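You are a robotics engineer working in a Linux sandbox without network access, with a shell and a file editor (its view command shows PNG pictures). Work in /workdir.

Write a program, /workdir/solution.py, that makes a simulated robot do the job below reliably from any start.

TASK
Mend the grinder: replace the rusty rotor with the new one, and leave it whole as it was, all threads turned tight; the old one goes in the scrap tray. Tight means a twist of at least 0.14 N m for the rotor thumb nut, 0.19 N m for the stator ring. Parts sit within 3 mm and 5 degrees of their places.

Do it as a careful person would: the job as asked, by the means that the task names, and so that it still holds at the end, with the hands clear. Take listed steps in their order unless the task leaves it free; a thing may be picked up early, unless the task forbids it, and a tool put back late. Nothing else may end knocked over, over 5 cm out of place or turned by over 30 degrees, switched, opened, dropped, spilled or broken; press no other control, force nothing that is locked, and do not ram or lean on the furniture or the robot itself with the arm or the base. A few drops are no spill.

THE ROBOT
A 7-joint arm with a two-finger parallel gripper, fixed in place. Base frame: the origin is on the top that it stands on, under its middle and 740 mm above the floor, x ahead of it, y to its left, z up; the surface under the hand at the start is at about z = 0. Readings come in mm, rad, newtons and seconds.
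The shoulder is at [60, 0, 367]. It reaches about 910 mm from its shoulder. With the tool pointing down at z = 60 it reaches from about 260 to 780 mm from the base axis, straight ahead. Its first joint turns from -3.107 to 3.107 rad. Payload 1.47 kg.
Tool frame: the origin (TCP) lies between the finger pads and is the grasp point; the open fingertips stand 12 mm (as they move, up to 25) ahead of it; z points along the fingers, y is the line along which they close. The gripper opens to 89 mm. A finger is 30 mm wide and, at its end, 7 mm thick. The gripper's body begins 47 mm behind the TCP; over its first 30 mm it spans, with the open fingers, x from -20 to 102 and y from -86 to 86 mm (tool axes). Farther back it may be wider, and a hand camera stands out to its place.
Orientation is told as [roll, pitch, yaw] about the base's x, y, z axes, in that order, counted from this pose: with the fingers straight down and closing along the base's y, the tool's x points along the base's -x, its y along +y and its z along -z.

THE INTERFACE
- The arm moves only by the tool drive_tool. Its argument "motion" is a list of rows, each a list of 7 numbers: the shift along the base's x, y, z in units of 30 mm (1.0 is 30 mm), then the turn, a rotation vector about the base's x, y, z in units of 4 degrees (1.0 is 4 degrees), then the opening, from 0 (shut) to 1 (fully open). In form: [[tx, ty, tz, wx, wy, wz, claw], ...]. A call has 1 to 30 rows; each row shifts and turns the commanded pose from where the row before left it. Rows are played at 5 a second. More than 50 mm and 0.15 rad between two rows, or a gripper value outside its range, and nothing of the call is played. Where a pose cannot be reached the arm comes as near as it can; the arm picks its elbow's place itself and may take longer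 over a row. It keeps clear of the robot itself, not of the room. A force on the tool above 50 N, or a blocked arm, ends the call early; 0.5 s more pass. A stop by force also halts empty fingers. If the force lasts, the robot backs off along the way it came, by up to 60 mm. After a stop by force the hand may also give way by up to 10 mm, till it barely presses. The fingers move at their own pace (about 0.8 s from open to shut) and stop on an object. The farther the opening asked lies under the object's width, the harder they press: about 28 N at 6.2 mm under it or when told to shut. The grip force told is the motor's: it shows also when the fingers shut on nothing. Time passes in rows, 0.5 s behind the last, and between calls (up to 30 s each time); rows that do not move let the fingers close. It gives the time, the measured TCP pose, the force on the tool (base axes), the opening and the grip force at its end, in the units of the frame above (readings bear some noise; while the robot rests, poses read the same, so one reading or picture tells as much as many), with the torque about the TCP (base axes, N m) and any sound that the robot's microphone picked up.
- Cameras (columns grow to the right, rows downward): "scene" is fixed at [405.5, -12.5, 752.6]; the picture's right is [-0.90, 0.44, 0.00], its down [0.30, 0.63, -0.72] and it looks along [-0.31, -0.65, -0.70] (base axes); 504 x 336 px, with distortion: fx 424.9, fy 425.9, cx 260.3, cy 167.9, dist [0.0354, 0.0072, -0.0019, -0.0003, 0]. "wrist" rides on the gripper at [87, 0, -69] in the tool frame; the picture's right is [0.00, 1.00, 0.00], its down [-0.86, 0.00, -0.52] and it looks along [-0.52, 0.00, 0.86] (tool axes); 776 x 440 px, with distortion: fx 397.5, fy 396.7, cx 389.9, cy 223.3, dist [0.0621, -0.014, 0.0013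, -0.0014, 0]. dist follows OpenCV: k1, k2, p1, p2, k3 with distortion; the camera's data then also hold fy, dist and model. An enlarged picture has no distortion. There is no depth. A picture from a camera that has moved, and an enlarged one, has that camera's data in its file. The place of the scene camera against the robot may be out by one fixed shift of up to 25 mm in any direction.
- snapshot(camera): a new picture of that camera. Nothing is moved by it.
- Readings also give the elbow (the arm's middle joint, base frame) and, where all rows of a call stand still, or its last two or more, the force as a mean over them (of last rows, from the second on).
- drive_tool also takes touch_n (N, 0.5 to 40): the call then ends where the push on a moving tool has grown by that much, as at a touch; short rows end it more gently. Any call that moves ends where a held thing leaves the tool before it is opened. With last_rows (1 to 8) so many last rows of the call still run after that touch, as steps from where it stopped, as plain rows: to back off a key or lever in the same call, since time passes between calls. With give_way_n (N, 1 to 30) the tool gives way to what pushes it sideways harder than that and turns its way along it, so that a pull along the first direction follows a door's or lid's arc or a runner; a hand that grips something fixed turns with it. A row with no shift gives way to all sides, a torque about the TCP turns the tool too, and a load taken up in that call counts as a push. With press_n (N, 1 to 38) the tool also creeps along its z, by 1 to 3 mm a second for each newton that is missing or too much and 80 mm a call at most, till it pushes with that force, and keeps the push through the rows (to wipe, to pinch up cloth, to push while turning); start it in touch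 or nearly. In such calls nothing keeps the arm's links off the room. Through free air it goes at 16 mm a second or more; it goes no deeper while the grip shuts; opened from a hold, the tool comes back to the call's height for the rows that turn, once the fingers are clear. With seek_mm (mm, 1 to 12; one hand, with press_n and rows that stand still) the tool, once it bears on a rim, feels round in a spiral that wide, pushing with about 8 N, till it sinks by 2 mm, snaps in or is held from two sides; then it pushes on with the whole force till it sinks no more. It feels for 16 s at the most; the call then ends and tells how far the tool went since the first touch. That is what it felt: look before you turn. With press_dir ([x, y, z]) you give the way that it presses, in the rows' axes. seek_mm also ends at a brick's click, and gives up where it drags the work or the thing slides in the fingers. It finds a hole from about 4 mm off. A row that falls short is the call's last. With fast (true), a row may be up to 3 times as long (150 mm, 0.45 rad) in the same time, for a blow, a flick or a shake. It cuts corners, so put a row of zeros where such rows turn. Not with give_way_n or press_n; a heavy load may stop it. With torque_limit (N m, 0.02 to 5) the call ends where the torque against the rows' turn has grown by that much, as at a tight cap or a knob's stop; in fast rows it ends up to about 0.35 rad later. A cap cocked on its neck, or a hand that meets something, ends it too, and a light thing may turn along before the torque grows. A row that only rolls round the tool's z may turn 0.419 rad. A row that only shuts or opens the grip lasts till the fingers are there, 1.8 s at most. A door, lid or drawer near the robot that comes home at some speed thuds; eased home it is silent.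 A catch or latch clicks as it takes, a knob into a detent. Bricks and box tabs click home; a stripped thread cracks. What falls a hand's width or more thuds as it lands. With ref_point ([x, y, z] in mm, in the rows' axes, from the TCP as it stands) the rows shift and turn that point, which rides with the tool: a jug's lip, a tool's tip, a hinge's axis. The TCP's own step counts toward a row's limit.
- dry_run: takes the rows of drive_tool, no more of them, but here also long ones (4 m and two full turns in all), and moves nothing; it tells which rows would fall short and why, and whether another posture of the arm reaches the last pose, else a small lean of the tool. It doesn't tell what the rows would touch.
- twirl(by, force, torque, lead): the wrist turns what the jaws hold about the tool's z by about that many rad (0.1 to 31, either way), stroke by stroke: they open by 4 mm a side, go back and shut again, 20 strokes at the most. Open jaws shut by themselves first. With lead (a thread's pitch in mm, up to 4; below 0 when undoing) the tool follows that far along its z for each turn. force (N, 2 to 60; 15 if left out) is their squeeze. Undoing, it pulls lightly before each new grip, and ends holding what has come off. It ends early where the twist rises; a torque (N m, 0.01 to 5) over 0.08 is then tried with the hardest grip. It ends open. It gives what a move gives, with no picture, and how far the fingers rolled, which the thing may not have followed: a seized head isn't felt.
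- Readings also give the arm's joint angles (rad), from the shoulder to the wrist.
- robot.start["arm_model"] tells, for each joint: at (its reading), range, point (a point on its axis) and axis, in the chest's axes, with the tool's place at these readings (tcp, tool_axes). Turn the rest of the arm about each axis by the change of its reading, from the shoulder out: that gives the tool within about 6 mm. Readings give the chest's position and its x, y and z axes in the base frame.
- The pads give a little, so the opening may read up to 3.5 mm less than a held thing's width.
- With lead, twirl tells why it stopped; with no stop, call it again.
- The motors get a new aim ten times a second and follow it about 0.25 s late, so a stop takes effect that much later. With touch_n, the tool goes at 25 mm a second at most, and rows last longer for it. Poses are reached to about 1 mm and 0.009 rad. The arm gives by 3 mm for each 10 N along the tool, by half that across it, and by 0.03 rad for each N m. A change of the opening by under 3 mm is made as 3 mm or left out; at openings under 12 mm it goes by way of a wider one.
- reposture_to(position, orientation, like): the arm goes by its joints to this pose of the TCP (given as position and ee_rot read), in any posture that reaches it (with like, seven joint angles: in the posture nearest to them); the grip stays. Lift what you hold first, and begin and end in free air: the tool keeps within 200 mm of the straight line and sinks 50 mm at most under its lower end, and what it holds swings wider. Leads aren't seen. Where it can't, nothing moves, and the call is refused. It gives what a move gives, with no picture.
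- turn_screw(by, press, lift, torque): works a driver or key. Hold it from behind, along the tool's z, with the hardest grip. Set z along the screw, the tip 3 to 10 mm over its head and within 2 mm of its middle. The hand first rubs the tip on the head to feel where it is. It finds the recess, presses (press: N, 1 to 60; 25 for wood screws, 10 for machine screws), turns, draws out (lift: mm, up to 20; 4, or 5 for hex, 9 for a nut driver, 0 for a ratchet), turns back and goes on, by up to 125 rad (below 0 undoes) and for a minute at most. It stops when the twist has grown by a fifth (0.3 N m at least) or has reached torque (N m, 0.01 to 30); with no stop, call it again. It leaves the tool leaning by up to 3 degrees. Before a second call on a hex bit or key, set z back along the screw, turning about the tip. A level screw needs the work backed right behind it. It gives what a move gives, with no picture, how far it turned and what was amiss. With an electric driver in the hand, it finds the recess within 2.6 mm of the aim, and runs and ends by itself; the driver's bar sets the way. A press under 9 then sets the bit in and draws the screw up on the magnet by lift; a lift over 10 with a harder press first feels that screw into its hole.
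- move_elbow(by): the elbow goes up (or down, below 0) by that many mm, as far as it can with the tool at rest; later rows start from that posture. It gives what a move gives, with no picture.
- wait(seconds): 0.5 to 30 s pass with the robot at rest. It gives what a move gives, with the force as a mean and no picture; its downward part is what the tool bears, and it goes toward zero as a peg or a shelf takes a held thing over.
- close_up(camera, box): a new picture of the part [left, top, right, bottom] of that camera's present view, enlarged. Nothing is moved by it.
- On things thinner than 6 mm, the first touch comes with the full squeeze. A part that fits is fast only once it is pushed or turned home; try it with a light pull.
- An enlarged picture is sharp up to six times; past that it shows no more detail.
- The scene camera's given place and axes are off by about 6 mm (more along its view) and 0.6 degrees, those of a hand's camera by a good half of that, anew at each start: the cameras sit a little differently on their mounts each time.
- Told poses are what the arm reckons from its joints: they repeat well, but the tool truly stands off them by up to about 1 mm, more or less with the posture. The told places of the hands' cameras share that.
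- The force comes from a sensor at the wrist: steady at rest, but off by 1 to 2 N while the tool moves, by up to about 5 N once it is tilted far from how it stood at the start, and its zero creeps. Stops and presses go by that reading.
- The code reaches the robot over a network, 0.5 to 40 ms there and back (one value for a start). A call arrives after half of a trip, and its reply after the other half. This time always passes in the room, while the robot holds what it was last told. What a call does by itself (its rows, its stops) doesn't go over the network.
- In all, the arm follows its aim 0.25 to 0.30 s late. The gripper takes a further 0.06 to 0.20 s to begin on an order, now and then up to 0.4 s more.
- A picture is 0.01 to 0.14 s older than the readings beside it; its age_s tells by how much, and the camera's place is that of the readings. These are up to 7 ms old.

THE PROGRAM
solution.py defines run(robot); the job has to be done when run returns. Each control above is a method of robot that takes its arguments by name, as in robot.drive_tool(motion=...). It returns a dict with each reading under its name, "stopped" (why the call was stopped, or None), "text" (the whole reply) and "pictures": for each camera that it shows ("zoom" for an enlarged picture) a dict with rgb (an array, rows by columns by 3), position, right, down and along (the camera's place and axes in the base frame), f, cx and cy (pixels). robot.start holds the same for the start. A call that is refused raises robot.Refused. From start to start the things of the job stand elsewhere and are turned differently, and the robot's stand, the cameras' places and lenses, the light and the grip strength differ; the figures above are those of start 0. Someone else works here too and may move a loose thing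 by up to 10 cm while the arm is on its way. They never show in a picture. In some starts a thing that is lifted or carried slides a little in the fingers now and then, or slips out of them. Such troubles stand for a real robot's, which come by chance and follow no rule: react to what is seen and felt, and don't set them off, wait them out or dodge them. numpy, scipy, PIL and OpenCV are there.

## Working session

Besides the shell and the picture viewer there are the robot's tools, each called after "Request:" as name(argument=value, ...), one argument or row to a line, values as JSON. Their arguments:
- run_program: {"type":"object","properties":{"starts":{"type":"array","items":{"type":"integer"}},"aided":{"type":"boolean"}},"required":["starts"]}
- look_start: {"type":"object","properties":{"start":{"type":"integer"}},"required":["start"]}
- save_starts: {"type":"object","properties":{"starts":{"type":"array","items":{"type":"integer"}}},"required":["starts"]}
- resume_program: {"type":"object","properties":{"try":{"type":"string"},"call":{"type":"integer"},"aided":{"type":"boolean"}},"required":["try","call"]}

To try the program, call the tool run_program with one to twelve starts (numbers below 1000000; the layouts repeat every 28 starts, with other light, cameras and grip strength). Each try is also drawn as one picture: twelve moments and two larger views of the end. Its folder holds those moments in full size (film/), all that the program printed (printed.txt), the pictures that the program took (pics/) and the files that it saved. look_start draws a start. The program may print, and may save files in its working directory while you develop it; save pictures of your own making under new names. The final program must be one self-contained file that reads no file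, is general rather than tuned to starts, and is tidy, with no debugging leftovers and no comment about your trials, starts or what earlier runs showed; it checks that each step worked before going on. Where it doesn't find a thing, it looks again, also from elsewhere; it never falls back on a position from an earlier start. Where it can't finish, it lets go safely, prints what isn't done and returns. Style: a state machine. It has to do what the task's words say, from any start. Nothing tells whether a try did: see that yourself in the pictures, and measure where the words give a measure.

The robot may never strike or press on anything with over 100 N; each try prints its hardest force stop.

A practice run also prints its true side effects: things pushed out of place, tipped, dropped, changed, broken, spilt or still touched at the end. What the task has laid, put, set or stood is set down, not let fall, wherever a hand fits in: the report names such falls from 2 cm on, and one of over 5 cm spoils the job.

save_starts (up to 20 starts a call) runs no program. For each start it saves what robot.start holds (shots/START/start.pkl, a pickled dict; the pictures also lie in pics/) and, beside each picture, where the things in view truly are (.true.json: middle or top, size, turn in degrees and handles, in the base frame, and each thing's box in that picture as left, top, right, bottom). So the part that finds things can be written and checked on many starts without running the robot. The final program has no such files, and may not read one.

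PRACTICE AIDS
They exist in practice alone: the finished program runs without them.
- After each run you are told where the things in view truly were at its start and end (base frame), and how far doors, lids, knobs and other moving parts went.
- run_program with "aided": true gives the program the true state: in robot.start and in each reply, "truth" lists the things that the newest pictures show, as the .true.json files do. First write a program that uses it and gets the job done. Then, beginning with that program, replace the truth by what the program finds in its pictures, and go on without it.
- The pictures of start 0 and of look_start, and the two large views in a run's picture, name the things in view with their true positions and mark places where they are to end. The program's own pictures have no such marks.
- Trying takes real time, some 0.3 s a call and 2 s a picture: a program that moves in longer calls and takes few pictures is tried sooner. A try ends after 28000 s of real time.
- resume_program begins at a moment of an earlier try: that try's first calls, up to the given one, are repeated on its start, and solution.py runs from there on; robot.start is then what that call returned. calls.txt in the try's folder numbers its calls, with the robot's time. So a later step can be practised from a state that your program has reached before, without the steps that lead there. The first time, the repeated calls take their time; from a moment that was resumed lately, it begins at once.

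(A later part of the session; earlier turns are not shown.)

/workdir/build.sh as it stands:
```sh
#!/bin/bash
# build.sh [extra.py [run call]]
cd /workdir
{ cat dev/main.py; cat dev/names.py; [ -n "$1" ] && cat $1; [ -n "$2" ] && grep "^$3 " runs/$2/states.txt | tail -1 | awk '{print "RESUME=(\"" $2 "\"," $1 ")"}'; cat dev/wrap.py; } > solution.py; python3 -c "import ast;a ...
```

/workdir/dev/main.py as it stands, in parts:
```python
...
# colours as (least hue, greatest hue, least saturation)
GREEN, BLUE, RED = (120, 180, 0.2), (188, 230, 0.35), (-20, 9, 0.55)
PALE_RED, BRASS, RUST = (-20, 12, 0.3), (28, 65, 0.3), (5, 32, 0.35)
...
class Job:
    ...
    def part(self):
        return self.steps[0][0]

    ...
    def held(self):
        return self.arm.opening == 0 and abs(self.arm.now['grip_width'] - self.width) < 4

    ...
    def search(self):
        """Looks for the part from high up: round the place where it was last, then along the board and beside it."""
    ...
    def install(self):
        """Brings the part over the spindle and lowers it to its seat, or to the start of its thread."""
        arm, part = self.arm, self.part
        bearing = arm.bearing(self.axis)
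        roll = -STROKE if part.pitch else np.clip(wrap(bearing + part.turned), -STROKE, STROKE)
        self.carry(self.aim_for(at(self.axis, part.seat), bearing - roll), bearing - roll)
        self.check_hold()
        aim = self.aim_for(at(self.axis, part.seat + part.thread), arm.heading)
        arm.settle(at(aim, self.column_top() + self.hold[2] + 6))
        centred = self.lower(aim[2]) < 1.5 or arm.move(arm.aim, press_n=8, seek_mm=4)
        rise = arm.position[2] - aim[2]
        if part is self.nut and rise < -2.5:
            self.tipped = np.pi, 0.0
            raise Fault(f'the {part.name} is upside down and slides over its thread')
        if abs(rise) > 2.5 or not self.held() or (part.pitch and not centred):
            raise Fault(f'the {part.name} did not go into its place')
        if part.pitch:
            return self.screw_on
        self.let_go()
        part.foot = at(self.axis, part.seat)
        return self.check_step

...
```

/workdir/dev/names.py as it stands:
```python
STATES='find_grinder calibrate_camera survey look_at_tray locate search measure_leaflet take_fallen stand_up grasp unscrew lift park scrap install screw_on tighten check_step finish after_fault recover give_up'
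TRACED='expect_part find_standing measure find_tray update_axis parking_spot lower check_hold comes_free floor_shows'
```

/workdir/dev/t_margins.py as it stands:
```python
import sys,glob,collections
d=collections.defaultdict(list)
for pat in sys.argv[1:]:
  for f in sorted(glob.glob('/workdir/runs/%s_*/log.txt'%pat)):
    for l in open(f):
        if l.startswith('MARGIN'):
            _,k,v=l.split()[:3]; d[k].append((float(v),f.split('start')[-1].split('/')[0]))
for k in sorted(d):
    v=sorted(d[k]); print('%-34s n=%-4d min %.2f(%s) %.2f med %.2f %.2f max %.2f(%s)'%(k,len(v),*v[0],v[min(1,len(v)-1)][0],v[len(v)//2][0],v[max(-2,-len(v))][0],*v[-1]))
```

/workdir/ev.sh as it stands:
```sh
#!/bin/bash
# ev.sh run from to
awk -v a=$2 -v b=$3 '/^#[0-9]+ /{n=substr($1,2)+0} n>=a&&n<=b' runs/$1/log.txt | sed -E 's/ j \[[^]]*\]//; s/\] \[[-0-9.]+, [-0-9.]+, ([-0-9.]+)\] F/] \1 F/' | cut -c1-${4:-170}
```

```bash
cd /workdir && python3 - <<'E'
import glob,cv2,numpy as np,os
rows={}
for d in glob.glob('/workdir/runs/*_start*'):
    s=d.split('start')[-1]
    ps=sorted(glob.glob(d+'/pics/*wrist.png'))[2:9]
    if len(ps)<7 or not os.path.exists(d+'/pics/000_scene.png'): continue
    v=np.vstack([cv2.cvtColor(cv2.GaussianBlur(cv2.imread(p),(0,0),1.5).astype(np.float32),cv2.COLOR_BGR2HSV)[::4,::4].reshape(-1,3) for p in ps])
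    v=v[v[:,2]>30]
    g=v[(v[:,0]>100)&(v[:,0]<190)&(v[:,1]>0.2)]; b=v[(v[:,0]>180)&(v[:,0]<240)&(v[:,1]>0.4)]
    rows[s]=(np.percentile(g[:,0],90),np.median(g[:,0]),np.percentile(b[:,0],5),np.median(b[:,0]))
a=np.array(list(rows.values())); k=list(rows)
for i,nm in enumerate(['green90%','green med','blue5%','blue med']):
    o=np.argsort(a[:,i]); print(nm,[(k[j],round(float(a[j,i]))) for j in o[:4]],'...',[(k[j],round(float(a[j,i]))) for j in o[-4:]])
for cam in ('scene','wrist'):
    r=[]
    for p in glob.glob('/workdir/shots/*/pics/*%s.png'%cam)+glob.glob('/workdir/runs/*/pics/000_%s.png'%cam):
        v=cv2.cvtColor(cv2.GaussianBlur(cv2.imread(p),(0,0),1.5).astype(np.float32),cv2.COLOR_BGR2HSV).reshape(-1,3)
        g=v[(v[:,0]>115)&(v[:,0]<190)&(v[:,1]>0.15)&(v[:,2]>30)]
        if len(g)>4000: r.append(np.median(g,0))
    r=np.array(r); print(cam,len(r),'hue',np.sort(r[:,0])[[0,1,-4,-3,-2,-1]].round(),'sat',np.sort(r[:,1])[:4].round(2))
E
```

```text
green90% [('321', 146), ('111', 148), ('623', 148), ('239', 148)] ... [('237', 169), ('8', 169), ('302', 170), ('108', 175)]
green med [('321', 144), ('111', 145), ('623', 145), ('4', 146)] ... [('237', 167), ('8', 167), ('302', 168), ('108', 173)]
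blue5% [('321', 199), ('106', 199), ('569', 199), ('3', 199)] ... [('1', 205), ('105', 205), ('25', 206), ('108', 206)]
blue med [('106', 201), ('569', 201), ('321', 201), ('536', 202)] ... [('237', 208), ('105', 208), ('25', 208), ('108', 209)]
scene 302 hue [132. 135. 172. 172. 172. 174.] sat [0.24 0.25 0.25 0.26]
wrist 288 hue [139. 140. 167. 167. 168. 172.] sat [0.25 0.26 0.26 0.26]
```

```bash
cd /workdir && sed -i 's/^GREEN, BLUE, RED = (120, 180, 0.2)/GREEN, BLUE, RED = (120, 186, 0.2)/' dev/main.py && grep -n "^GREEN" dev/main.py && awk 'length>120{print FNR": "length}' dev/main.py; ./build.sh dev/x_margins.py
```

```text
34:GREEN, BLUE, RED = (120, 186, 0.2), (188, 230, 0.35), (-20, 9, 0.55)
```

Request:
run_program(
  starts=[628,629,630,631,632,633,634,635],
  aided=true,
)

```text
start 628: the program ran to its end; ended at 548 s after 349 calls; force stops 0; side effects: none; picture: runs/062_start628/film.png
truly, at the start (base frame, mm): new rotor middle [484.0, 527.0, 21.0], turned 109.0 degrees; grinder hopper middle [580.0, 425.0, 134.0], turned 90.0 degrees; hopper lid middle [580.0, 425.0, 165.0], turned 90.0 degrees; stator ring middle [580.0, 425.0, 89.0], turned 90.0 degrees; scrap top [555.0, 155.0, 13.0], turned 90.0 degrees; grinder leaflet middle [205.0, 367.0, 133.0], turned 92.0 degrees
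truly, at the end (base frame, mm): grinder hopper middle [580.0, 424.0, 134.0], turned 89.0 degrees; hopper lid middle [579.0, 424.0, 165.0], turned 91.0 degrees; stator ring middle [580.0, 424.0, 89.0], turned 27.0 degrees; rusty rotor middle [554.0, 153.0, 25.0], turned 68.0 degrees; scrap top [555.0, 155.0, 13.0], turned 90.0 degrees; colloid grinder middle [523.0, 417.0, 56.0], turned 90.0 degrees; grinder kit board middle [535.0, 425.0, 5.0], turned 90.0 degrees; scrap tray middle [555.0, 155.0, 22.0], turned 90.0 degrees; grinder leaflet middle [205.0, 367.0, 133.0], turned 92.0 degrees
The grinder is whole and tight with its new rotor; the rusty one lies in the scrap tray.
t 548

start 629: the program ran to its end; ended at 546 s after 354 calls; force stops 0; side effects: none; picture: runs/062_start629/film.png
truly, at the start (base frame, mm): new rotor middle [209.0, -267.0, 21.0], turned -10.0 degrees; grinder hopper middle [230.0, -525.0, 134.0], turned 90.0 degrees; hopper lid middle [230.0, -525.0, 165.0], turned 90.0 degrees; stator ring middle [230.0, -525.0, 89.0], turned 90.0 degrees; scrap top [205.0, -795.0, 13.0], turned 90.0 degrees; colloid grinder middle [173.0, -532.0, 56.0], turned 90.0 degrees; grinder kit board middle [185.0, -525.0, 5.0], turned 90.0 degrees; grinder leaflet middle [-146.0, -609.0, 133.0], turned 78.0 degrees
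truly, at the end (base frame, mm): grinder hopper middle [230.0, -524.0, 134.0], turned 90.0 degrees; hopper lid middle [230.0, -524.0, 165.0], turned 90.0 degrees; stator ring middle [230.0, -525.0, 89.0], turned 163.0 degrees; rusty rotor middle [202.0, -782.0, 25.0], turned 85.0 degrees; scrap top [205.0, -795.0, 13.0], turned 90.0 degrees; colloid grinder middle [173.0, -532.0, 56.0], turned 90.0 degrees; grinder kit board middle [185.0, -525.0, 5.0], turned 90.0 degrees; scrap tray middle [205.0, -795.0, 22.0], turned 90.0 degrees
The grinder is whole and tight with its new rotor; the rusty one lies in the scrap tray.
t 546 thumb nut#200:the fingers missed the thumb nut

start 630: the program ran to its end; ended at 525 s after 339 calls; force stops 0; side effects: none; picture: runs/062_start630/film.png
truly, at the start (base frame, mm): new rotor middle [284.0, -269.0, 21.0], turned 65.0 degrees; grinder hopper middle [380.0, -425.0, 134.0], turned 90.0 degrees; hopper lid middle [380.0, -425.0, 165.0], turned 90.0 degrees; stator ring middle [380.0, -425.0, 89.0], turned 90.0 degrees; scrap top [355.0, -695.0, 13.0], turned 90.0 degrees; grinder leaflet middle [43.0, -506.0, 133.0], turned 87.0 degrees
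truly, at the end (base frame, mm): grinder hopper middle [381.0, -425.0, 134.0], turned 87.0 degrees; hopper lid middle [381.0, -425.0, 165.0], turned 89.0 degrees; stator ring middle [380.0, -425.0, 89.0], turned 155.0 degrees; rusty rotor middle [348.0, -677.0, 25.0], turned 74.0 degrees; scrap top [355.0, -695.0, 13.0], turned 90.0 degrees; colloid grinder middle [323.0, -432.0, 56.0], turned 90.0 degrees; grinder kit board middle [335.0, -425.0, 5.0], turned 90.0 degrees; scrap tray middle [355.0, -695.0, 22.0], turned 90.0 degrees; grinder leaflet middle [43.0, -506.0, 133.0], turned 87.0 degrees
The grinder is whole and tight with its new rotor; the rusty one lies in the scrap tray.
t 525

start 631: the program ran to its end; ended at 523 s after 342 calls; force stops 0; side effects: none; picture: runs/062_start631/film.png
truly, at the start (base frame, mm): new rotor middle [245.0, -277.0, 21.0], turned -130.0 degrees; grinder hopper middle [280.0, -475.0, 134.0], turned 90.0 degrees; hopper lid middle [280.0, -475.0, 165.0], turned 90.0 degrees; stator ring middle [280.0, -475.0, 89.0], turned 90.0 degrees; scrap top [255.0, -745.0, 13.0], turned 90.0 degrees; grinder leaflet middle [-120.0, -531.0, 133.0], turned 87.0 degrees
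truly, at the end (base frame, mm): grinder hopper middle [281.0, -475.0, 134.0], turned 90.0 degrees; hopper lid middle [281.0, -476.0, 165.0], turned 90.0 degrees; stator ring middle [280.0, -475.0, 89.0], turned 155.0 degrees; rusty rotor middle [252.0, -730.0, 25.0], turned 82.0 degrees; scrap top [255.0, -745.0, 13.0], turned 90.0 degrees; colloid grinder middle [223.0, -482.0, 56.0], turned 90.0 degrees; grinder kit board middle [235.0, -475.0, 5.0], turned 90.0 degrees; scrap tray middle [255.0, -745.0, 22.0], turned 90.0 degrees
The grinder is whole and tight with its new rotor; the rusty one lies in the scrap tray.
t 523

start 632: the program ran to its end; ended at 517 s after 339 calls; force stops 0; side effects: none; picture: runs/062_start632/film.png
truly, at the start (base frame, mm): new rotor middle [323.0, 362.0, 21.0], turned 5.0 degrees; grinder hopper middle [425.0, 330.0, 134.0], turned 180.0 degrees; hopper lid middle [425.0, 330.0, 165.0], turned 180.0 degrees; stator ring middle [425.0, 330.0, 89.0], turned 180.0 degrees; scrap top [695.0, 305.0, 13.0], turned 180.0 degrees; grinder leaflet middle [460.0, -32.0, 133.0], turned -173.0 degrees; colloid grinder middle [432.0, 273.0, 56.0], turned 180.0 degrees; grinder kit board middle [425.0, 285.0, 5.0], turned 180.0 degrees
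truly, at the end (base frame, mm): grinder hopper middle [426.0, 330.0, 134.0], turned 179.0 degrees; hopper lid middle [426.0, 330.0, 165.0], turned 180.0 degrees; stator ring middle [425.0, 330.0, 89.0], turned -113.0 degrees; rusty rotor middle [696.0, 305.0, 25.0], turned 163.0 degrees; scrap top [695.0, 305.0, 13.0], turned 180.0 degrees; colloid grinder middle [432.0, 273.0, 56.0], turned -180.0 degrees; grinder kit board middle [425.0, 285.0, 5.0], turned 180.0 degrees; scrap tray middle [695.0, 305.0, 22.0], turned 180.0 degrees; grinder leaflet middle [460.0, -32.0, 133.0], turned -173.0 degrees
The grinder is whole and tight with its new rotor; the rusty one lies in the scrap tray.
t 517

start 633: the program ran to its end; ended at 525 s after 340 calls; force stops 0; side effects: none; picture: runs/062_start633/film.png
truly, at the start (base frame, mm): new rotor middle [474.0, -448.0, 21.0], turned 124.0 degrees; grinder hopper middle [286.0, -534.0, 134.0], turned 45.0 degrees; hopper lid middle [286.0, -534.0, 165.0], turned 45.0 degrees; stator ring middle [286.0, -534.0, 89.0], turned 45.0 degrees; scrap top [78.0, -707.0, 13.0], turned 45.0 degrees; grinder leaflet middle [125.0, -233.0, 133.0], turned 47.0 degrees; colloid grinder middle [241.0, -499.0, 56.0], turned 45.0 degrees; grinder kit board middle [255.0, -502.0, 5.0], turned 45.0 degrees
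truly, at the end (base frame, mm): grinder hopper middle [286.0, -534.0, 134.0], turned 45.0 degrees; hopper lid middle [286.0, -535.0, 165.0], turned 42.0 degrees; stator ring middle [286.0, -534.0, 89.0], turned 117.0 degrees; rusty rotor middle [77.0, -706.0, 25.0], turned 23.0 degrees; scrap top [78.0, -707.0, 13.0], turned 45.0 degrees; colloid grinder middle [241.0, -499.0, 56.0], turned 45.0 degrees; grinder kit board middle [255.0, -502.0, 5.0], turned 45.0 degrees; scrap tray middle [78.0, -707.0, 22.0], turned 45.0 degrees; grinder leaflet middle [125.0, -233.0, 133.0], turned 47.0 degrees
The grinder is whole and tight with its new rotor; the rusty one lies in the scrap tray.
t 525

start 634: the program ran to its end; ended at 695 s after 419 calls; force stops 0; side effects: none; picture: runs/062_start634/film.png
truly, at the start (base frame, mm): new rotor middle [238.0, -295.0, 21.0], turned 71.0 degrees; grinder hopper middle [280.0, -475.0, 134.0], turned 90.0 degrees; hopper lid middle [280.0, -475.0, 165.0], turned 90.0 degrees; stator ring middle [280.0, -475.0, 89.0], turned 90.0 degrees; scrap top [255.0, -745.0, 13.0], turned 90.0 degrees; colloid grinder middle [223.0, -482.0, 56.0], turned 90.0 degrees; grinder kit board middle [235.0, -475.0, 5.0], turned 90.0 degrees
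truly, at the end (base frame, mm): grinder hopper middle [280.0, -476.0, 134.0], turned 172.0 degrees; hopper lid middle [281.0, -476.0, 165.0], turned 90.0 degrees; stator ring middle [280.0, -475.0, 89.0], turned 155.0 degrees; rusty rotor middle [251.0, -730.0, 25.0], turned 85.0 degrees; scrap top [255.0, -745.0, 13.0], turned 90.0 degrees; colloid grinder middle [223.0, -482.0, 56.0], turned 90.0 degrees; grinder kit board middle [235.0, -475.0, 5.0], turned 90.0 degrees; scrap tray middle [255.0, -745.0, 22.0], turned 90.0 degrees; grinder leaflet middle [-84.0, -514.0, 133.0], turned 81.0 degrees
The grinder is whole and tight with its new rotor; the rusty one lies in the scrap tray.
t 694 hopper#52:stopped in row 10: the held thing left the to; new rotor#247:stopped in row 6: the held thing left the too

start 635: the program ran to its end; ended at 509 s after 338 calls; force stops 0; side effects: none; picture: runs/062_start635/film.png
truly, at the start (base frame, mm): new rotor middle [366.0, 57.0, 21.0], turned 152.0 degrees; grinder hopper middle [534.0, -67.0, 134.0], turned 135.0 degrees; hopper lid middle [534.0, -67.0, 165.0], turned 135.0 degrees; stator ring middle [534.0, -67.0, 89.0], turned 135.0 degrees; scrap top [707.0, -276.0, 13.0], turned 135.0 degrees; colloid grinder middle [499.0, -112.0, 56.0], turned 135.0 degrees; grinder kit board middle [502.0, -99.0, 5.0], turned 135.0 degrees
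truly, at the end (base frame, mm): grinder hopper middle [534.0, -67.0, 134.0], turned 135.0 degrees; hopper lid middle [534.0, -67.0, 165.0], turned 135.0 degrees; stator ring middle [534.0, -67.0, 89.0], turned -161.0 degrees; rusty rotor middle [706.0, -276.0, 25.0], turned 120.0 degrees; scrap top [707.0, -276.0, 13.0], turned 135.0 degrees; colloid grinder middle [499.0, -113.0, 56.0], turned 135.0 degrees; grinder kit board middle [502.0, -99.0, 5.0], turned 135.0 degrees; scrap tray middle [707.0, -276.0, 22.0], turned 135.0 degrees; grinder leaflet middle [369.0, -388.0, 133.0], turned 148.0 degrees
The grinder is whole and tight with its new rotor; the rusty one lies in the scrap tray.
t 509
```

Request:
run_program(
  starts=[636,637,638,639,640,641,642,643],
  aided=true,
)

```text
start 636: the program ran to its end; ended at 517 s after 339 calls; force stops 0; side effects: none; picture: runs/063_start636/film.png
truly, at the start (base frame, mm): new rotor middle [419.0, 25.0, 21.0], turned 100.0 degrees; grinder hopper middle [640.0, -103.0, 134.0], turned 135.0 degrees; hopper lid middle [640.0, -103.0, 165.0], turned 135.0 degrees; stator ring middle [640.0, -103.0, 89.0], turned 135.0 degrees; scrap top [813.0, -311.0, 13.0], turned 135.0 degrees; colloid grinder middle [605.0, -148.0, 56.0], turned 135.0 degrees; grinder kit board middle [608.0, -134.0, 5.0], turned 135.0 degrees; grinder leaflet middle [400.0, -442.0, 133.0], turned 140.0 degrees
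truly, at the end (base frame, mm): grinder hopper middle [640.0, -103.0, 134.0], turned 136.0 degrees; hopper lid middle [640.0, -103.0, 165.0], turned 135.0 degrees; stator ring middle [640.0, -103.0, 89.0], turned -155.0 degrees; rusty rotor middle [805.0, -306.0, 25.0], turned 125.0 degrees; scrap top [813.0, -311.0, 13.0], turned 135.0 degrees; colloid grinder middle [604.0, -148.0, 56.0], turned 135.0 degrees; grinder kit board middle [608.0, -134.0, 5.0], turned 135.0 degrees; scrap tray middle [813.0, -311.0, 22.0], turned 135.0 degrees
The grinder is whole and tight with its new rotor; the rusty one lies in the scrap tray.
t 517

start 637: the program ran to its end; ended at 547 s after 352 calls; force stops 0; side effects: none; picture: runs/063_start637/film.png
truly, at the start (base frame, mm): new rotor middle [11.0, 596.0, 21.0], turned 152.0 degrees; grinder hopper middle [180.0, 569.0, 134.0], turned 135.0 degrees; hopper lid middle [180.0, 569.0, 165.0], turned 135.0 degrees; stator ring middle [180.0, 569.0, 89.0], turned 135.0 degrees; scrap top [354.0, 361.0, 13.0], turned 135.0 degrees; grinder leaflet middle [-135.0, 395.0, 133.0], turned 136.0 degrees; colloid grinder middle [145.0, 524.0, 56.0], turned 135.0 degrees; grinder kit board middle [148.0, 537.0, 5.0], turned 135.0 degrees
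truly, at the end (base frame, mm): grinder hopper middle [181.0, 569.0, 134.0], turned 135.0 degrees; hopper lid middle [181.0, 570.0, 165.0], turned 135.0 degrees; stator ring middle [181.0, 570.0, 89.0], turned -159.0 degrees; rusty rotor middle [353.0, 361.0, 25.0], turned 108.0 degrees; scrap top [354.0, 361.0, 13.0], turned 135.0 degrees; colloid grinder middle [145.0, 524.0, 56.0], turned 135.0 degrees; grinder kit board middle [149.0, 538.0, 5.0], turned 135.0 degrees; scrap tray middle [354.0, 361.0, 22.0], turned 135.0 degrees; grinder leaflet middle [-135.0, 395.0, 133.0], turned 136.0 degrees
The grinder is whole and tight with its new rotor; the rusty one lies in the scrap tray.
t 547 hopper lid#321:the fingers missed the hopper lid

start 638: the program ran to its end; ended at 574 s after 388 calls; force stops 0; side effects: none; picture: runs/063_start638/film.png
truly, at the start (base frame, mm): new rotor middle [745.0, 186.0, 21.0], turned 106.0 degrees; grinder hopper middle [569.0, 32.0, 134.0], turned 45.0 degrees; hopper lid middle [569.0, 32.0, 165.0], turned 45.0 degrees; stator ring middle [569.0, 32.0, 89.0], turned 45.0 degrees; scrap top [361.0, -141.0, 13.0], turned 45.0 degrees; scrap tray middle [361.0, -141.0, 22.0], turned 45.0 degrees
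truly, at the end (base frame, mm): grinder hopper middle [570.0, 32.0, 134.0], turned 44.0 degrees; hopper lid middle [570.0, 32.0, 165.0], turned 44.0 degrees; stator ring middle [569.0, 32.0, 89.0], turned 112.0 degrees; rusty rotor middle [360.0, -140.0, 25.0], turned 17.0 degrees; scrap top [361.0, -141.0, 13.0], turned 45.0 degrees; colloid grinder middle [524.0, 67.0, 56.0], turned 45.0 degrees; grinder kit board middle [537.0, 64.0, 5.0], turned 45.0 degrees; scrap tray middle [361.0, -141.0, 22.0], turned 45.0 degrees; grinder leaflet middle [333.0, 295.0, 133.0], turned 52.0 degrees
The grinder is whole and tight with its new rotor; the rusty one lies in the scrap tray.
t 574 hopper lid#360:the hopper lid did not go into its place

start 639: the program ran to its end; ended at 517 s after 335 calls; force stops 0; side effects: none; picture: runs/063_start639/film.png
truly, at the start (base frame, mm): new rotor middle [563.0, 103.0, 21.0], turned 72.0 degrees; grinder hopper middle [640.0, -103.0, 134.0], turned 135.0 degrees; hopper lid middle [640.0, -103.0, 165.0], turned 135.0 degrees; stator ring middle [640.0, -103.0, 89.0], turned 135.0 degrees; scrap top [813.0, -311.0, 13.0], turned 135.0 degrees
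truly, at the end (base frame, mm): grinder hopper middle [639.0, -103.0, 134.0], turned 135.0 degrees; hopper lid middle [640.0, -103.0, 165.0], turned 135.0 degrees; stator ring middle [639.0, -102.0, 89.0], turned -156.0 degrees; rusty rotor middle [802.0, -307.0, 25.0], turned 122.0 degrees; scrap top [813.0, -311.0, 13.0], turned 135.0 degrees; colloid grinder middle [604.0, -148.0, 56.0], turned 135.0 degrees; grinder kit board middle [608.0, -134.0, 5.0], turned 135.0 degrees; scrap tray middle [813.0, -311.0, 22.0], turned 135.0 degrees
The grinder is whole and tight with its new rotor; the rusty one lies in the scrap tray.
t 518

start 640: the program ran to its end; ended at 573 s after 360 calls; force stops 0; side effects: none; picture: runs/063_start640/film.png
truly, at the start (base frame, mm): new rotor middle [305.0, -393.0, 21.0], turned -142.0 degrees; grinder hopper middle [286.0, -534.0, 134.0], turned 45.0 degrees; hopper lid middle [286.0, -534.0, 165.0], turned 45.0 degrees; stator ring middle [286.0, -534.0, 89.0], turned 45.0 degrees; scrap top [78.0, -707.0, 13.0], turned 45.0 degrees; grinder leaflet middle [68.0, -313.0, 133.0], turned 46.0 degrees; colloid grinder middle [241.0, -499.0, 56.0], turned 45.0 degrees; grinder kit board middle [254.0, -502.0, 5.0], turned 45.0 degrees
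truly, at the end (base frame, mm): grinder hopper middle [286.0, -534.0, 134.0], turned 41.0 degrees; hopper lid middle [287.0, -534.0, 165.0], turned 45.0 degrees; stator ring middle [286.0, -534.0, 89.0], turned -80.0 degrees; rusty rotor middle [78.0, -708.0, 25.0], turned 23.0 degrees; scrap top [78.0, -707.0, 13.0], turned 45.0 degrees; colloid grinder middle [241.0, -498.0, 56.0], turned 45.0 degrees; grinder kit board middle [255.0, -502.0, 5.0], turned 45.0 degrees; grinder leaflet middle [68.0, -313.0, 133.0], turned 46.0 degrees; scrap tray middle [78.0, -707.0, 22.0], turned 45.0 degrees
The grinder is whole and tight with its new rotor; the rusty one lies in the scrap tray.
t 573 stator ring#267:stopped in row 12: the held thing left the to

start 641: the program ran to its end; ended at 524 s after 336 calls; force stops 0; side effects: none; picture: runs/063_start641/film.png
truly, at the start (base frame, mm): new rotor middle [483.0, 537.0, 21.0], turned 5.0 degrees; grinder hopper middle [530.0, 375.0, 134.0], turned 90.0 degrees; hopper lid middle [530.0, 375.0, 165.0], turned 90.0 degrees; stator ring middle [530.0, 375.0, 89.0], turned 90.0 degrees; scrap top [505.0, 105.0, 13.0], turned 90.0 degrees; grinder leaflet middle [185.0, 413.0, 133.0], turned 83.0 degrees; colloid grinder middle [473.0, 368.0, 56.0], turned 90.0 degrees
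truly, at the end (base frame, mm): grinder hopper middle [530.0, 376.0, 134.0], turned 86.0 degrees; hopper lid middle [530.0, 376.0, 165.0], turned 90.0 degrees; stator ring middle [530.0, 376.0, 89.0], turned 137.0 degrees; rusty rotor middle [504.0, 106.0, 25.0], turned 64.0 degrees; scrap top [505.0, 105.0, 13.0], turned 90.0 degrees; colloid grinder middle [473.0, 369.0, 56.0], turned 90.0 degrees; grinder kit board middle [485.0, 375.0, 5.0], turned 90.0 degrees; scrap tray middle [505.0, 105.0, 22.0], turned 90.0 degrees; grinder leaflet middle [185.0, 413.0, 133.0], turned 83.0 degrees
The grinder is whole and tight with its new rotor; the rusty one lies in the scrap tray.
t 524

start 642: the program ran to its end; ended at 558 s after 357 calls; force stops 0; side effects: none; picture: runs/063_start642/film.png
truly, at the start (base frame, mm): new rotor middle [208.0, 386.0, 21.0], turned -162.0 degrees; grinder hopper middle [425.0, 330.0, 134.0], turned 180.0 degrees; hopper lid middle [425.0, 330.0, 165.0], turned 180.0 degrees; stator ring middle [425.0, 330.0, 89.0], turned 180.0 degrees; scrap top [695.0, 305.0, 13.0], turned 180.0 degrees
truly, at the end (base frame, mm): grinder hopper middle [425.0, 330.0, 134.0], turned -178.0 degrees; hopper lid middle [424.0, 330.0, 165.0], turned 180.0 degrees; stator ring middle [425.0, 330.0, 89.0], turned -104.0 degrees; rusty rotor middle [696.0, 305.0, 25.0], turned 163.0 degrees; scrap top [695.0, 305.0, 13.0], turned 180.0 degrees; colloid grinder middle [432.0, 273.0, 56.0], turned 180.0 degrees; grinder kit board middle [425.0, 285.0, 5.0], turned 180.0 degrees; scrap tray middle [695.0, 305.0, 22.0], turned 180.0 degrees
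The grinder is whole and tight with its new rotor; the rusty one lies in the scrap tray.
t 558 thumb nut#203:stopped in row 12: the held thing left the to

start 643: the program ran to its end; ended at 501 s after 332 calls; force stops 0; side effects: none; picture: runs/063_start643/film.png
truly, at the start (base frame, mm): new rotor middle [364.0, -327.0, 21.0], turned 164.0 degrees; grinder hopper middle [330.0, -475.0, 134.0], turned 90.0 degrees; hopper lid middle [330.0, -475.0, 165.0], turned 90.0 degrees; stator ring middle [330.0, -475.0, 89.0], turned 90.0 degrees; scrap top [305.0, -745.0, 13.0], turned 90.0 degrees; grinder leaflet middle [-31.0, -464.0, 133.0], turned 74.0 degrees; colloid grinder middle [273.0, -482.0, 56.0], turned 90.0 degrees
truly, at the end (base frame, mm): grinder hopper middle [331.0, -475.0, 134.0], turned 90.0 degrees; hopper lid middle [331.0, -476.0, 165.0], turned 90.0 degrees; stator ring middle [330.0, -475.0, 89.0], turned 163.0 degrees; rusty rotor middle [301.0, -731.0, 25.0], turned 79.0 degrees; scrap top [305.0, -745.0, 13.0], turned 90.0 degrees; colloid grinder middle [273.0, -482.0, 56.0], turned 90.0 degrees; grinder kit board middle [285.0, -475.0, 5.0], turned 90.0 degrees; scrap tray middle [305.0, -745.0, 22.0], turned 90.0 degrees; grinder leaflet middle [-31.0, -464.0, 133.0], turned 74.0 degrees
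The grinder is whole and tight with its new rotor; the rusty one lies in the scrap tray.
t 501
```

```bash
cd /workdir && python3 dev/t_margins.py 062 063 | sed -E 's/ +/ /g' | grep -E "^(cal_e|floor|lower|thread|tighten|tray|park_room|score:.*rotor|share_mean:.*(rotor|nut)|hold_[xz]|colour|hue:g|sat:g|knob|not_)"; ./ev.sh 063_start638 352 384 150 | grep -vE "settle|MARGIN|snapshot"
```

```text
cal_error n=16 min 0.10(637) 0.10 med 0.10 0.12 max 0.18(630)
colour:rusty_rotor n=32 min 0.93(636) 0.93 med 1.00 1.00 max 1.00(643)
colour:thumb_nut n=66 min 1.00(628) 1.00 med 1.00 1.00 max 1.00(643)
floor:may_lower:green n=66 min 1.00(628) 1.00 med 1.00 1.00 max 1.00(643)
floor:may_lower:red n=16 min 1.00(628) 1.00 med 1.00 1.00 max 1.00(643)
floor:place_of:red n=16 min 1.00(628) 1.00 med 1.00 1.00 max 1.00(643)
floor_visible n=98 min 22.00(639) 24.00 med 30.00 30.00 max 30.00(643)
hold_x n=313 min -2.15(631) -1.50 med 0.02 1.21 max 1.26(641)
hold_z n=313 min -2.18(638) -2.17 med 0.08 3.05 max 4.79(629)
hue:green n=66 min 139.11(638) 139.37 med 155.33 165.50 max 165.59(643)
knob n=67 min 0.21(634) 0.22 med 0.25 0.28 max 0.29(628)
lower:install:hopper n=16 min -0.35(632) -0.27 med 0.18 7.36 max 8.24(633)
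lower:install:hopper_lid n=17 min -2.66(638) -1.53 med -0.19 0.25 max 0.44(628)
lower:install:new_rotor n=16 min -0.14(641) -0.10 med 0.31 3.57 max 4.43(631)
lower:install:stator_ring n=16 min -1.15(637) -1.11 med -0.42 0.05 max 1.00(636)
lower:install:thumb_nut n=16 min -0.18(631) -0.13 med 0.27 1.03 max 2.47(634)
lower:park:hopper n=16 min -0.74(637) -0.66 med 0.06 0.36 max 0.38(630)
lower:park:hopper_lid n=17 min -1.49(628) -1.28 med -0.08 0.23 max 0.43(642)
lower:park:new_rotor n=1 min -0.39(638) -0.39 med -0.39 -0.39 max -0.39(638)
lower:park:stator_ring n=16 min -1.54(630) -1.27 med -0.07 0.60 max 0.71(636)
lower:park:thumb_nut n=16 min 0.14(637) 0.31 med 0.60 1.24 max 1.45(628)
lower:scrap:rusty_rotor n=16 min -2.45(631) -2.40 med -0.27 0.29 max 0.65(628)
not_rust n=35 min 0.00(628) 0.00 med 0.00 0.00 max 0.00(643)
park_room n=68 min 15.00(635) 16.32 med 25.38 45.01 max 47.90(636)
sat:green n=66 min 0.27(638) 0.28 med 0.32 0.37 max 0.37(632)
score:new_rotor n=35 min 0.45(638) 0.49 med 0.92 0.98 max 0.98(632)
score:rusty_rotor n=32 min 0.45(634) 0.48 med 0.73 0.82 max 0.84(639)
share_mean:new_rotor n=35 min 0.70(628) 0.71 med 0.92 1.00 max 1.00(643)
share_mean:rusty_rotor n=32 min 0.49(631) 0.53 med 0.84 0.97 max 0.98(632)
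share_mean:thumb_nut n=66 min 0.65(628) 0.67 med 0.85 1.00 max 1.00(639)
thread_run:stator_ring n=16 min -0.25(631) -0.23 med -0.18 -0.14 max -0.13(635)
thread_run:thumb_nut n=16 min -0.24(643) -0.23 med -0.20 -0.14 max -0.13(638)
tighten_stopped n=32 min 1.00(628) 1.00 med 1.00 1.00 max 1.00(643)
tighten_turn:stator_ring n=16 min -0.00(642) 0.01 med 0.19 0.23 max 0.25(631)
tighten_turn:thumb_nut n=16 min 0.02(642) 0.02 med 0.08 0.12 max 0.24(638)
tray_first_look n=16 min 0.00(628) 1.00 med 1.00 1.00 max 1.00(643)
tray_side n=32 min 110.35(639) 110.76 med 113.09 114.98 max 115.18(628)
#352 dr6 t530 [608.6, 167.4, 44.9] -3.035 F [0.4, -0.2, 0.4] Tz 0.02 w 38.5 0 E 534 
#353 dr1 t531 [608.7, 167.3, 44.9] -3.035 F [0.26, -0.33, 0.54] Tz 0.02 w 18.1 28 E 534 
   . measure ((29.70, 9)) [608.62, 167.36, 8.9] -> [609.34, 167.68, 8.59] 
   . check_hold -> . [0.75, -0.0, 36.31]
== lift [hopper lid]
#355 dr2 t532 [608.4, 167.1, 52.4] -3.035 F [-0.2, -0.2, 0.1] Tz 0.02 w 18.1 28 E 538 
      ~ hopper lid [609.0, 167.0, 29.0] tilt 0 yaw 47.0 rel [0.6, -0.1, -23.4]
== install [hopper lid]
#356 dr19 t537 [567.9, 31.7, 208.2] -3.072 F [0.2, -0.2, 0.1] Tz 0.01 w 18.1 28 E 634 
      ~ hopper lid [568.0, 32.0, 185.0] tilt 0 yaw 45.0 rel [0.1, 0.3, -23.2]
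   . measure ((29.70, 9)) [568.65, 31.75, 171.89] -> [567.53, 31.99, 169.34] 
   . check_hold -> . [-0.35, -0.0, 38.86]
#358 dr2 t538 [569.3, 32.1, 203.8] -3.072 F [0.0, -0.2, 0.1] Tz 0.02 w 18.1 28 E 633 
      ~ hopper lid [570.0, 32.0, 181.0] tilt 0 yaw 45.0 rel [0.7, -0.1, -22.8]
#359 dr1 t538 [568.0, 31.9, 198.2] -3.072 F [-0.2, 0.0, -0.2] Tz 0.02 w 18.1 28 E 632 
      ~ hopper lid [569.0, 32.0, 175.0] tilt 0 yaw 45.0 rel [1.0, 0.1, -23.2]
#360 dr10 t541 [568.8, 32.3, 188.2] -3.072 F [0.0, -0.3, 1.2] Tz 0.02 w 18.1 28 E 629 stopped in row 10: touch
      ~ hopper lid [570.0, 32.0, 165.0] tilt 0 yaw 45.0 rel [1.2, -0.3, -23.2]
   . lower 190.86 -> -2.66 
== after_fault [hopper lid] the hopper lid did not go into its place
== recover [hopper lid]
#361 dr4 t543 [569.1, 32.3, 205.7] -3.072 F [0.3, -0.2, -0.1] Tz 0.01 w 18.1 28 E 633 
      ~ hopper lid [570.0, 32.0, 183.0] tilt 0 yaw 45.0 rel [0.9, -0.3, -22.7]
== park [hopper lid]
   . parking_spot (0.00) -> ([672.88, 103.71, 9.0], 0.07, 0.00) 
#362 dr13 t546 [672.5, 104.0, 76.2] -3.063 F [0.3, -0.1, 0.2] Tz 0.01 w 18.1 28 E 520 
      ~ hopper lid [673.0, 104.0, 53.0] tilt 0 yaw 45.0 rel [0.5, 0.0, -23.2]
   . measure ((29.70, 9)) [672.35, 103.99, 37.34] -> [672.73, 104.31, 39.52] 
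   . check_hold -> . [0.07, -0.0, 36.68]
   . floor_shows . (120, 186, 0.20) [672.88, 103.71, 9.0] [27.7, 31.7] -> True 
#364 dr4 t548 [672.7, 104.3, 53.4] -3.063 F [0.3, -0.2, 0.2] Tz 0.02 w 18.1 29 E 507 
      ~ hopper lid [674.0, 105.0, 30.0] tilt 0 yaw 45.0 rel [1.3, 0.7, -23.4]
#365 dr10 t550 [672.8, 103.9, 45.0] -3.063 F [-0.1, -0.3, 0.8] Tz 0.03 w 18.1 28 E 502 stopped in row 9: touch
      ~ hopper lid [674.0, 104.0, 22.0] tilt 0 yaw 45.0 rel [1.2, 0.1, -23.0]
   . lower 45.68 -> -0.68 
#366 dr1 t551 [672.8, 103.9, 45.0] -3.063 F [0.27, -0.19, 0.48] Tz 0.01 w 37.7 0 E 502 
#367 dr3 t552 [672.2, 103.9, 89.3] -3.063 F [0.0, -0.1, 0.3] Tz 0.03 w 37.7 0 E 527 
== check_step [hopper lid]
#368 dr2 t553 [672.5, 103.7, 120.0] -3.063 F [0.0, -0.3, 0.0] Tz 0.02 w 37.7 0 E 542 
   . expect_part . 15 -> [673.28, 104.04, 9.0] 
   . floor_shows . (-20, 12, 0.30) [673.28, 104.04, 9.0] [33.7, 37.7] -> False 
== locate [hopper lid]
#370 dr1 t554 [672.5, 103.8, 119.8] -3.063 F [0.4, -0.4, 0.2] Tz 0.01 w 37.7 0 E 542 
#371 dr2 t555 [672.5, 103.8, 119.8] -3.063 F [0.3, -0.16, 0.22] Tz 0.02 w 37.7 0 E 542 
   . expect_part . 30 -> [673.22, 104.11, 9.0] 
== grasp [hopper lid]
#373 dr2 t556 [673.0, 104.3, 71.7] -3.063 F [0.3, -0.2, -0.3] Tz 0.01 w 37.7 0 E 517 
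#374 dr6 t558 [672.7, 104.3, 44.7] -3.063 F [0.2, -0.2, 0.3] Tz 0.01 w 37.7 0 E 502 
#375 dr1 t560 [672.9, 104.3, 44.9] -3.063 F [0.34, -0.32, 0.71] Tz 0.01 w 18.1 28 E 502 
   . measure ((29.70, 9)) [673.01, 104.31, 8.9] -> [672.2, 104.46, 5.85] 
   . check_hold -> . [-0.81, -0.0, 39.05]
== lift [hopper lid]
#377 dr2 t561 [671.9, 104.5, 51.9] -3.063 F [0.2, -0.2, 0.0] Tz 0.01 w 18.1 28 E 507 
      ~ hopper lid [673.0, 105.0, 29.0] tilt 0 yaw 45.0 rel [1.1, 0.5, -22.9]
== install [hopper lid]
#378 dr18 t565 [568.8, 32.5, 210.7] -3.074 F [0.5, -0.1, 0.0] Tz 0.02 w 18.1 28 E 635 
      ~ hopper lid [570.0, 33.0, 188.0] tilt 0 yaw 44.0 rel [1.2, 0.5, -22.7]
   . measure ((29.70, 9)) [568.07, 32.45, 171.65] -> [568.75, 32.77, 172.97] 
   . check_hold -> . [-0.11, -0.0, 37.73]
#380 dr2 t566 [567.5, 32.5, 202.3] -3.074 F [0.2, -0.2, 0.2] Tz 0.02 w 18.1 28 E 633 
      ~ hopper lid [568.0, 33.0, 179.0] tilt 0 yaw 44.0 rel [0.5, 0.5, -23.3]
#381 dr2 t567 [569.3, 31.8, 202.3] -3.074 F [0.2, -0.1, 0.2] Tz 0.02 w 18.1 28 E 632 
      ~ hopper lid [570.0, 32.0, 179.0] tilt 0 yaw 44.0 rel [0.7, 0.2, -23.3]
#382 dr1 t568 [569.5, 32.0, 197.8] -3.074 F [0.2, -0.1, 0.6] Tz 0.01 w 18.1 28 E 631 
      ~ hopper lid [570.0, 32.0, 175.0] tilt 0 yaw 44.0 rel [0.5, 0.0, -22.8]
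#383 dr10 t570 [569.5, 32.0, 188.2] -3.074 F [-0.1, -0.1, 1.2] Tz 0.01 w 18.1 28 E 629 stopped in row 9: touch
      ~ grinder hopper [570.0, 32.0, 134.0] tilt 0 yaw 44.0 rel [0.5, 0.0, -54.2]
      ~ hopper lid [570.0, 32.0, 165.0] tilt 0 yaw 44.0 rel [0.5, 0.0, -23.2]
   . lower 189.73 -> -1.53 
#384 dr1 t571 [569.5, 32.0, 188.1] -3.074 F [0.13, -0.1, 0.52] Tz 0.01 w 37.7 0 E 629 
```

```bash
cd /workdir && python3 - <<'E'
s=open('dev/main.py').read()
a="        if abs(rise) > 2.5 or not self.held() or (part.pitch and not centred):\n"
b="        if not -5 < rise < 2.5 or not self.held() or (part.pitch and (rise < -2.5 or not centred)):\n"
assert s.count(a)==1
open('dev/main.py','w').write(s.replace(a,b))
E
python3 - <<'E'
import glob,re
rows=[]
for f in sorted(glob.glob('/workdir/runs/06[123]_*/log.txt')):
    L=open(f).read().split('\n')
    for i,l in enumerate(L):
        if l.startswith('== tighten'):
            tz=lambda l: float(re.search(r'Tz (\S+)',l)[1])
            before=[x for x in L[:i] if re.match(r'#\d+ dr',x)][-1]
            after=[]
            for x in L[i+1:]:
                if x.startswith('=='): break
                if re.match(r'#\d+ dr',x): after.append(x)
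                if 'tighten_turn' in x: turn=float(x.split()[-1])
            stop=[x for x in after if 'stopped' in x][-1]; k=after.index(stop)
            rows.append((l[12:-1],f.split('start')[1][:3],turn,tz(before),tz(after[k-2]),tz(after[k-1]),tz(stop),stop.split(' E ')[1][4:70]))
for nm in ('thumb nut','stator ring'):
    r=[x for x in rows if x[0]==nm]
    print(nm,'least end twist',min(abs(x[6]-x[4]) for x in r),'max',max(abs(x[6]-x[4]) for x in r))
    for x in sorted(r,key=lambda x:x[2])[:4]: print('  ',x[1:])
E
```

```text
thumb nut least end twist 0.02 max 0.22999999999999998
   ('642', 0.02, -0.14, -0.01, -0.01, -0.11, 'stopped in row 3: the torque grew by the amount asked;M')
   ('629', 0.022, -0.19, -0.01, -0.01, -0.19, 'stopped in row 3: the torque grew by the amount asked;M')
   ('619', 0.024, -0.18, -0.01, 0.01, -0.17, 'stopped in row 3: the torque grew by the amount asked;M')
   ('628', 0.033, -0.12, 0.0, 0.01, -0.16, 'stopped in row 3: the torque grew by the amount asked;M')
stator ring least end twist 0.0 max 0.35
   ('642', -0.004, -0.29, -0.02, 0.07, -0.2, 'stopped in row 2: the torque grew by the amount asked;M')
   ('619', 0.004, -0.01, -0.02, 0.06, -0.25, 'stopped in row 2: the torque grew by the amount asked;M')
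   ('633', 0.008, -0.25, 0.0, 0.04, -0.32, 'stopped in row 2: the torque grew by the amount asked;M')
   ('623', 0.01, -0.22, -0.01, 0.07, -0.14, 'stopped in row 2: the torque grew by the amount asked;M')
```

```bash
cd /workdir && cat dev/x_tight.py; for s in 063_start642 061_start623; do echo $s; awk '/== screw_on \[stator/{f=1} /== check_step/{if(f)exit} f' runs/$s/log.txt | grep -vE "MARGIN|settle" | tail -17 | sed -E 's/ j \[[^]]*\]//; s/\] \[[-0-9.]+, [-0-9.]+, ([-0-9.]+)\] F/] \1 F/' | cut -c1-150; done; awk '/== unscrew \[stator/{f=1} f' runs/063_start642/log.txt | grep -E "^#" | head -2 | cut -c1-140
```

```text
# practice experiment: how much twist does it take to move the tightened part, onward and back?
def PRE(job):
    arm=job.arm; check=job.check_step; NM={'stator ring':'stator ring','thumb nut':'rotor thumb nut'}
    def f():
        part,goal=job.steps[0]
        if part.pitch and goal=='grinder':
            arm.move(at(job.axis,part.seat+part.grip+45)); job.hold=job.nominal_hold(0); arm.move(job.aim_for(part.foot,arm.heading),step=6,rest=1); job.close_on(part.width)
            job.look(); rows=[]
            t0=job.robot.wait(seconds=0.5)['ft_torque'][2]; h0=arm.heading
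            for d in [-0.01]*7+[0.07]+[0.01]*9:
                job.turn(d,0.04); job.look()
                rows.append('%.2f:%.3f/%s'%(arm.heading-h0,arm.now['ft_torque'][2]-t0,job.robot.T[NM[part.name]]['yaw']))
            _p('TIGHT',part.name,*rows)
            job.turn(-0.9,0.04,torque_limit=1.6*part.twist); job.let_go(); part.foot=at(job.axis,part.seat)
        return check()
    job.check_step=f
063_start642
#305 dr11 t476 [424.8, 329.2, 100.2] -0.403 F [0.1, -0.1, -0.1] Tz -0.01 w 69.1 0 E 602 
#306 dr1 t477 [425.0, 329.8, 100.7] -0.403 F [-0.38, 1.52, -0.17] Tz -0.03 w 58.1 28 E 602 
#307 dr10 t480 [425.4, 329.2, 99.8] 1.878 F [-0.3, 0.9, 0.1] Tz -0.03 w 58.1 28 E 599 
      ~ stator ring [425.0, 330.0, 90.0] tilt 0 yaw 50.0 rel [-0.4, 0.8, -9.8]
#308 dr1 t481 [425.4, 329.2, 99.7] 1.876 F [-0.01, 0.18, -0.19] Tz -0.01 w 68.4 0 E 599 
#309 dr11 t484 [425.2, 329.3, 99.0] -0.403 F [-0.2, 0.5, 0.0] Tz -0.01 w 68.4 0 E 601 
#310 dr1 t486 [425.6, 329.6, 99.4] -0.403 F [0.16, 0.32, -0.25] Tz 0.02 w 56.4 28 E 601 
#311 dr4 t487 [425.3, 329.4, 99.1] -1.76 F [-0.3, 0.7, -0.2] Tz -0.03 w 56.4 28 E 605 
      ~ stator ring [425.0, 330.0, 89.0] tilt 0 yaw -28.0 rel [-0.3, 0.6, -10.1]
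#312 dr23 t490 [424.6, 329.8, 98.9] -3.107 F [-0.8, 0.7, 0.4] Tz -0.29 w 55.9 27 E 604 stopped in row 13: the torque grew by the amount asked;M
== tighten [stator ring]
#313 dr1 t491 [424.6, 329.8, 98.8] -3.097 F [0.4, 0.2, 0.0] Tz -0.02 w 68.9 0 E 604 
#314 dr4 t493 [425.3, 329.4, 98.6] -1.89 F [0.1, 0.0, -0.3] Tz -0.02 w 68.9 0 E 605 
#315 dr1 t494 [425.3, 329.2, 98.5] -1.892 F [-0.07, 0.11, -0.02] Tz 0.07 w 57.6 28 E 605 
#316 dr23 t495 [425.3, 329.2, 98.5] -1.904 F [-0.4, 0.4, -0.1] Tz -0.2 w 57.6 28 E 605 stopped in row 2: the torque grew by the amount asked;M
#317 dr1 t496 [425.3, 329.2, 98.4] -1.896 F [-0.1, 0.2, -0.3] Tz -0.01 w 77.3 0 E 605 
#318 dr3 t498 [424.9, 329.2, 143.1] -1.896 F [0.0, 0.0, -0.4] Tz -0.01 w 77.3 0 E 623 
061_start623
#287 dr11 t441 [230.3, -524.9, 100.2] -2.391 F [-0.4, 0.7, 0.3] Tz -0.01 w 68.9 0 E 575 
#288 dr1 t443 [230.4, -525.0, 100.3] -2.391 F [-0.49, 0.34, 0.07] Tz 0.02 w 57.5 28 E 575 
#289 dr10 t446 [229.9, -525.0, 99.1] -0.114 F [-1.4, -1.4, -0.3] Tz -0.05 w 57.5 28 E 562 
      ~ stator ring [230.0, -525.0, 90.0] tilt 0 yaw -41.0 rel [0.1, 0.0, -9.1]
#290 dr1 t446 [230.3, -524.9, 98.9] -0.114 F [-0.85, -0.06, -0.3] Tz 0.0 w 69.5 0 E 562 
#291 dr11 t449 [230.5, -524.6, 99.1] -2.394 F [-0.4, 0.4, -0.3] Tz -0.01 w 69.5 0 E 574 
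#292 dr1 t451 [230.7, -524.8, 99.1] -2.393 F [-0.41, 0.29, -0.08] Tz -0.01 w 57.5 28 E 574 
#293 dr4 t452 [230.7, -525.5, 98.7] 2.536 F [0.7, -2.2, -0.2] Tz -0.03 w 57.5 28 E 576 
      ~ stator ring [230.0, -525.0, 89.0] tilt 0 yaw -118.0 rel [-0.7, 0.5, -9.7]
#294 dr23 t455 [229.7, -525.5, 98.4] 1.246 F [-0.1, -0.4, -0.2] Tz -0.22 w 57.5 28 E 573 stopped in row 13: the torque grew by the amount asked;M
== tighten [stator ring]
#295 dr1 t457 [229.7, -525.5, 98.4] 1.255 F [-0.5, 0.2, -0.1] Tz 0.0 w 69.3 0 E 573 
#296 dr4 t458 [230.1, -525.5, 98.9] 2.391 F [0.0, -0.1, 0.0] Tz -0.01 w 69.3 0 E 576 
#297 dr1 t460 [230.0, -525.1, 98.9] 2.391 F [-0.23, 0.15, 0.0] Tz 0.07 w 58.0 28 E 576 
#298 dr23 t460 [230.0, -525.1, 98.9] 2.374 F [0.1, 0.3, 0.4] Tz -0.14 w 58.0 28 E 576 stopped in row 2: the torque grew by the amount asked;M
#299 dr1 t462 [230.0, -525.1, 98.9] 2.382 F [-0.4, 0.0, 0.0] Tz -0.01 w 76.9 0 E 576 
#300 dr3 t463 [230.4, -524.7, 144.7] 2.382 F [0.1, 0.0, -0.2] Tz -0.01 w 76.9 0 E 596 
#71 dr10 t94 [425.2, 329.8, 100.5] [0.002, 0.0, -0.4] F [-1.4, 2.4, -0.6] Tz -0.04 j [0.3, 0.5, 0.4, 2.1, -0.4, 0.6, -1.7] w 56.9 28 E 599 
#72 dr1 t95 [426.2, 328.9, 100.4] [0.002, 0.0, -0.401] F [-0.11, 0.79, -0.19] Tz 0.0 j [0.3, 0.5, 0.4, 2.1, -0.4, 0.6, -1.7] w 69.1 0 E 599 
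```

```bash
cd /workdir && grep -H "^TIGHT" runs/*/log.txt | sed 's/runs\///; s/\/log.txt//' | cut -c1-400
```

```text
035_start19:TIGHT thumb nut -0.01:0.170/-87.0 -0.02:0.200/-87.0 -0.03:0.230/-87.0 -0.04:0.220/-88.0 -0.05:0.090/-88.0 -0.06:0.230/-88.0 -0.07:0.220/-89.0 -0.00:-0.240/-88.0 0.01:-0.240/-87.0 0.02:-0.230/-86.0 0.03:-0.230/-86.0 0.04:-0.220/-85.0 0.05:-0.230/-85.0 0.06:-0.220/-85.0 0.07:-0.200/-84.0 0.08:-0.210/-83.0 0.09:-0.200/-82.0
035_start19:TIGHT stator ring -0.01:0.230/-154.0 -0.02:0.390/-154.0 -0.03:0.300/-155.0 -0.04:0.410/-155.0 -0.05:0.330/-156.0 -0.06:0.380/-156.0 -0.07:0.420/-157.0 -0.00:-0.180/-154.0 0.01:-0.160/-154.0 0.02:-0.220/-153.0 0.03:-0.160/-152.0 0.04:-0.210/-152.0 0.05:-0.220/-151.0 0.06:-0.210/-151.0 0.07:-0.200/-150.0 0.08:-0.090/-149.0 0.09:-0.080/-149.0
```

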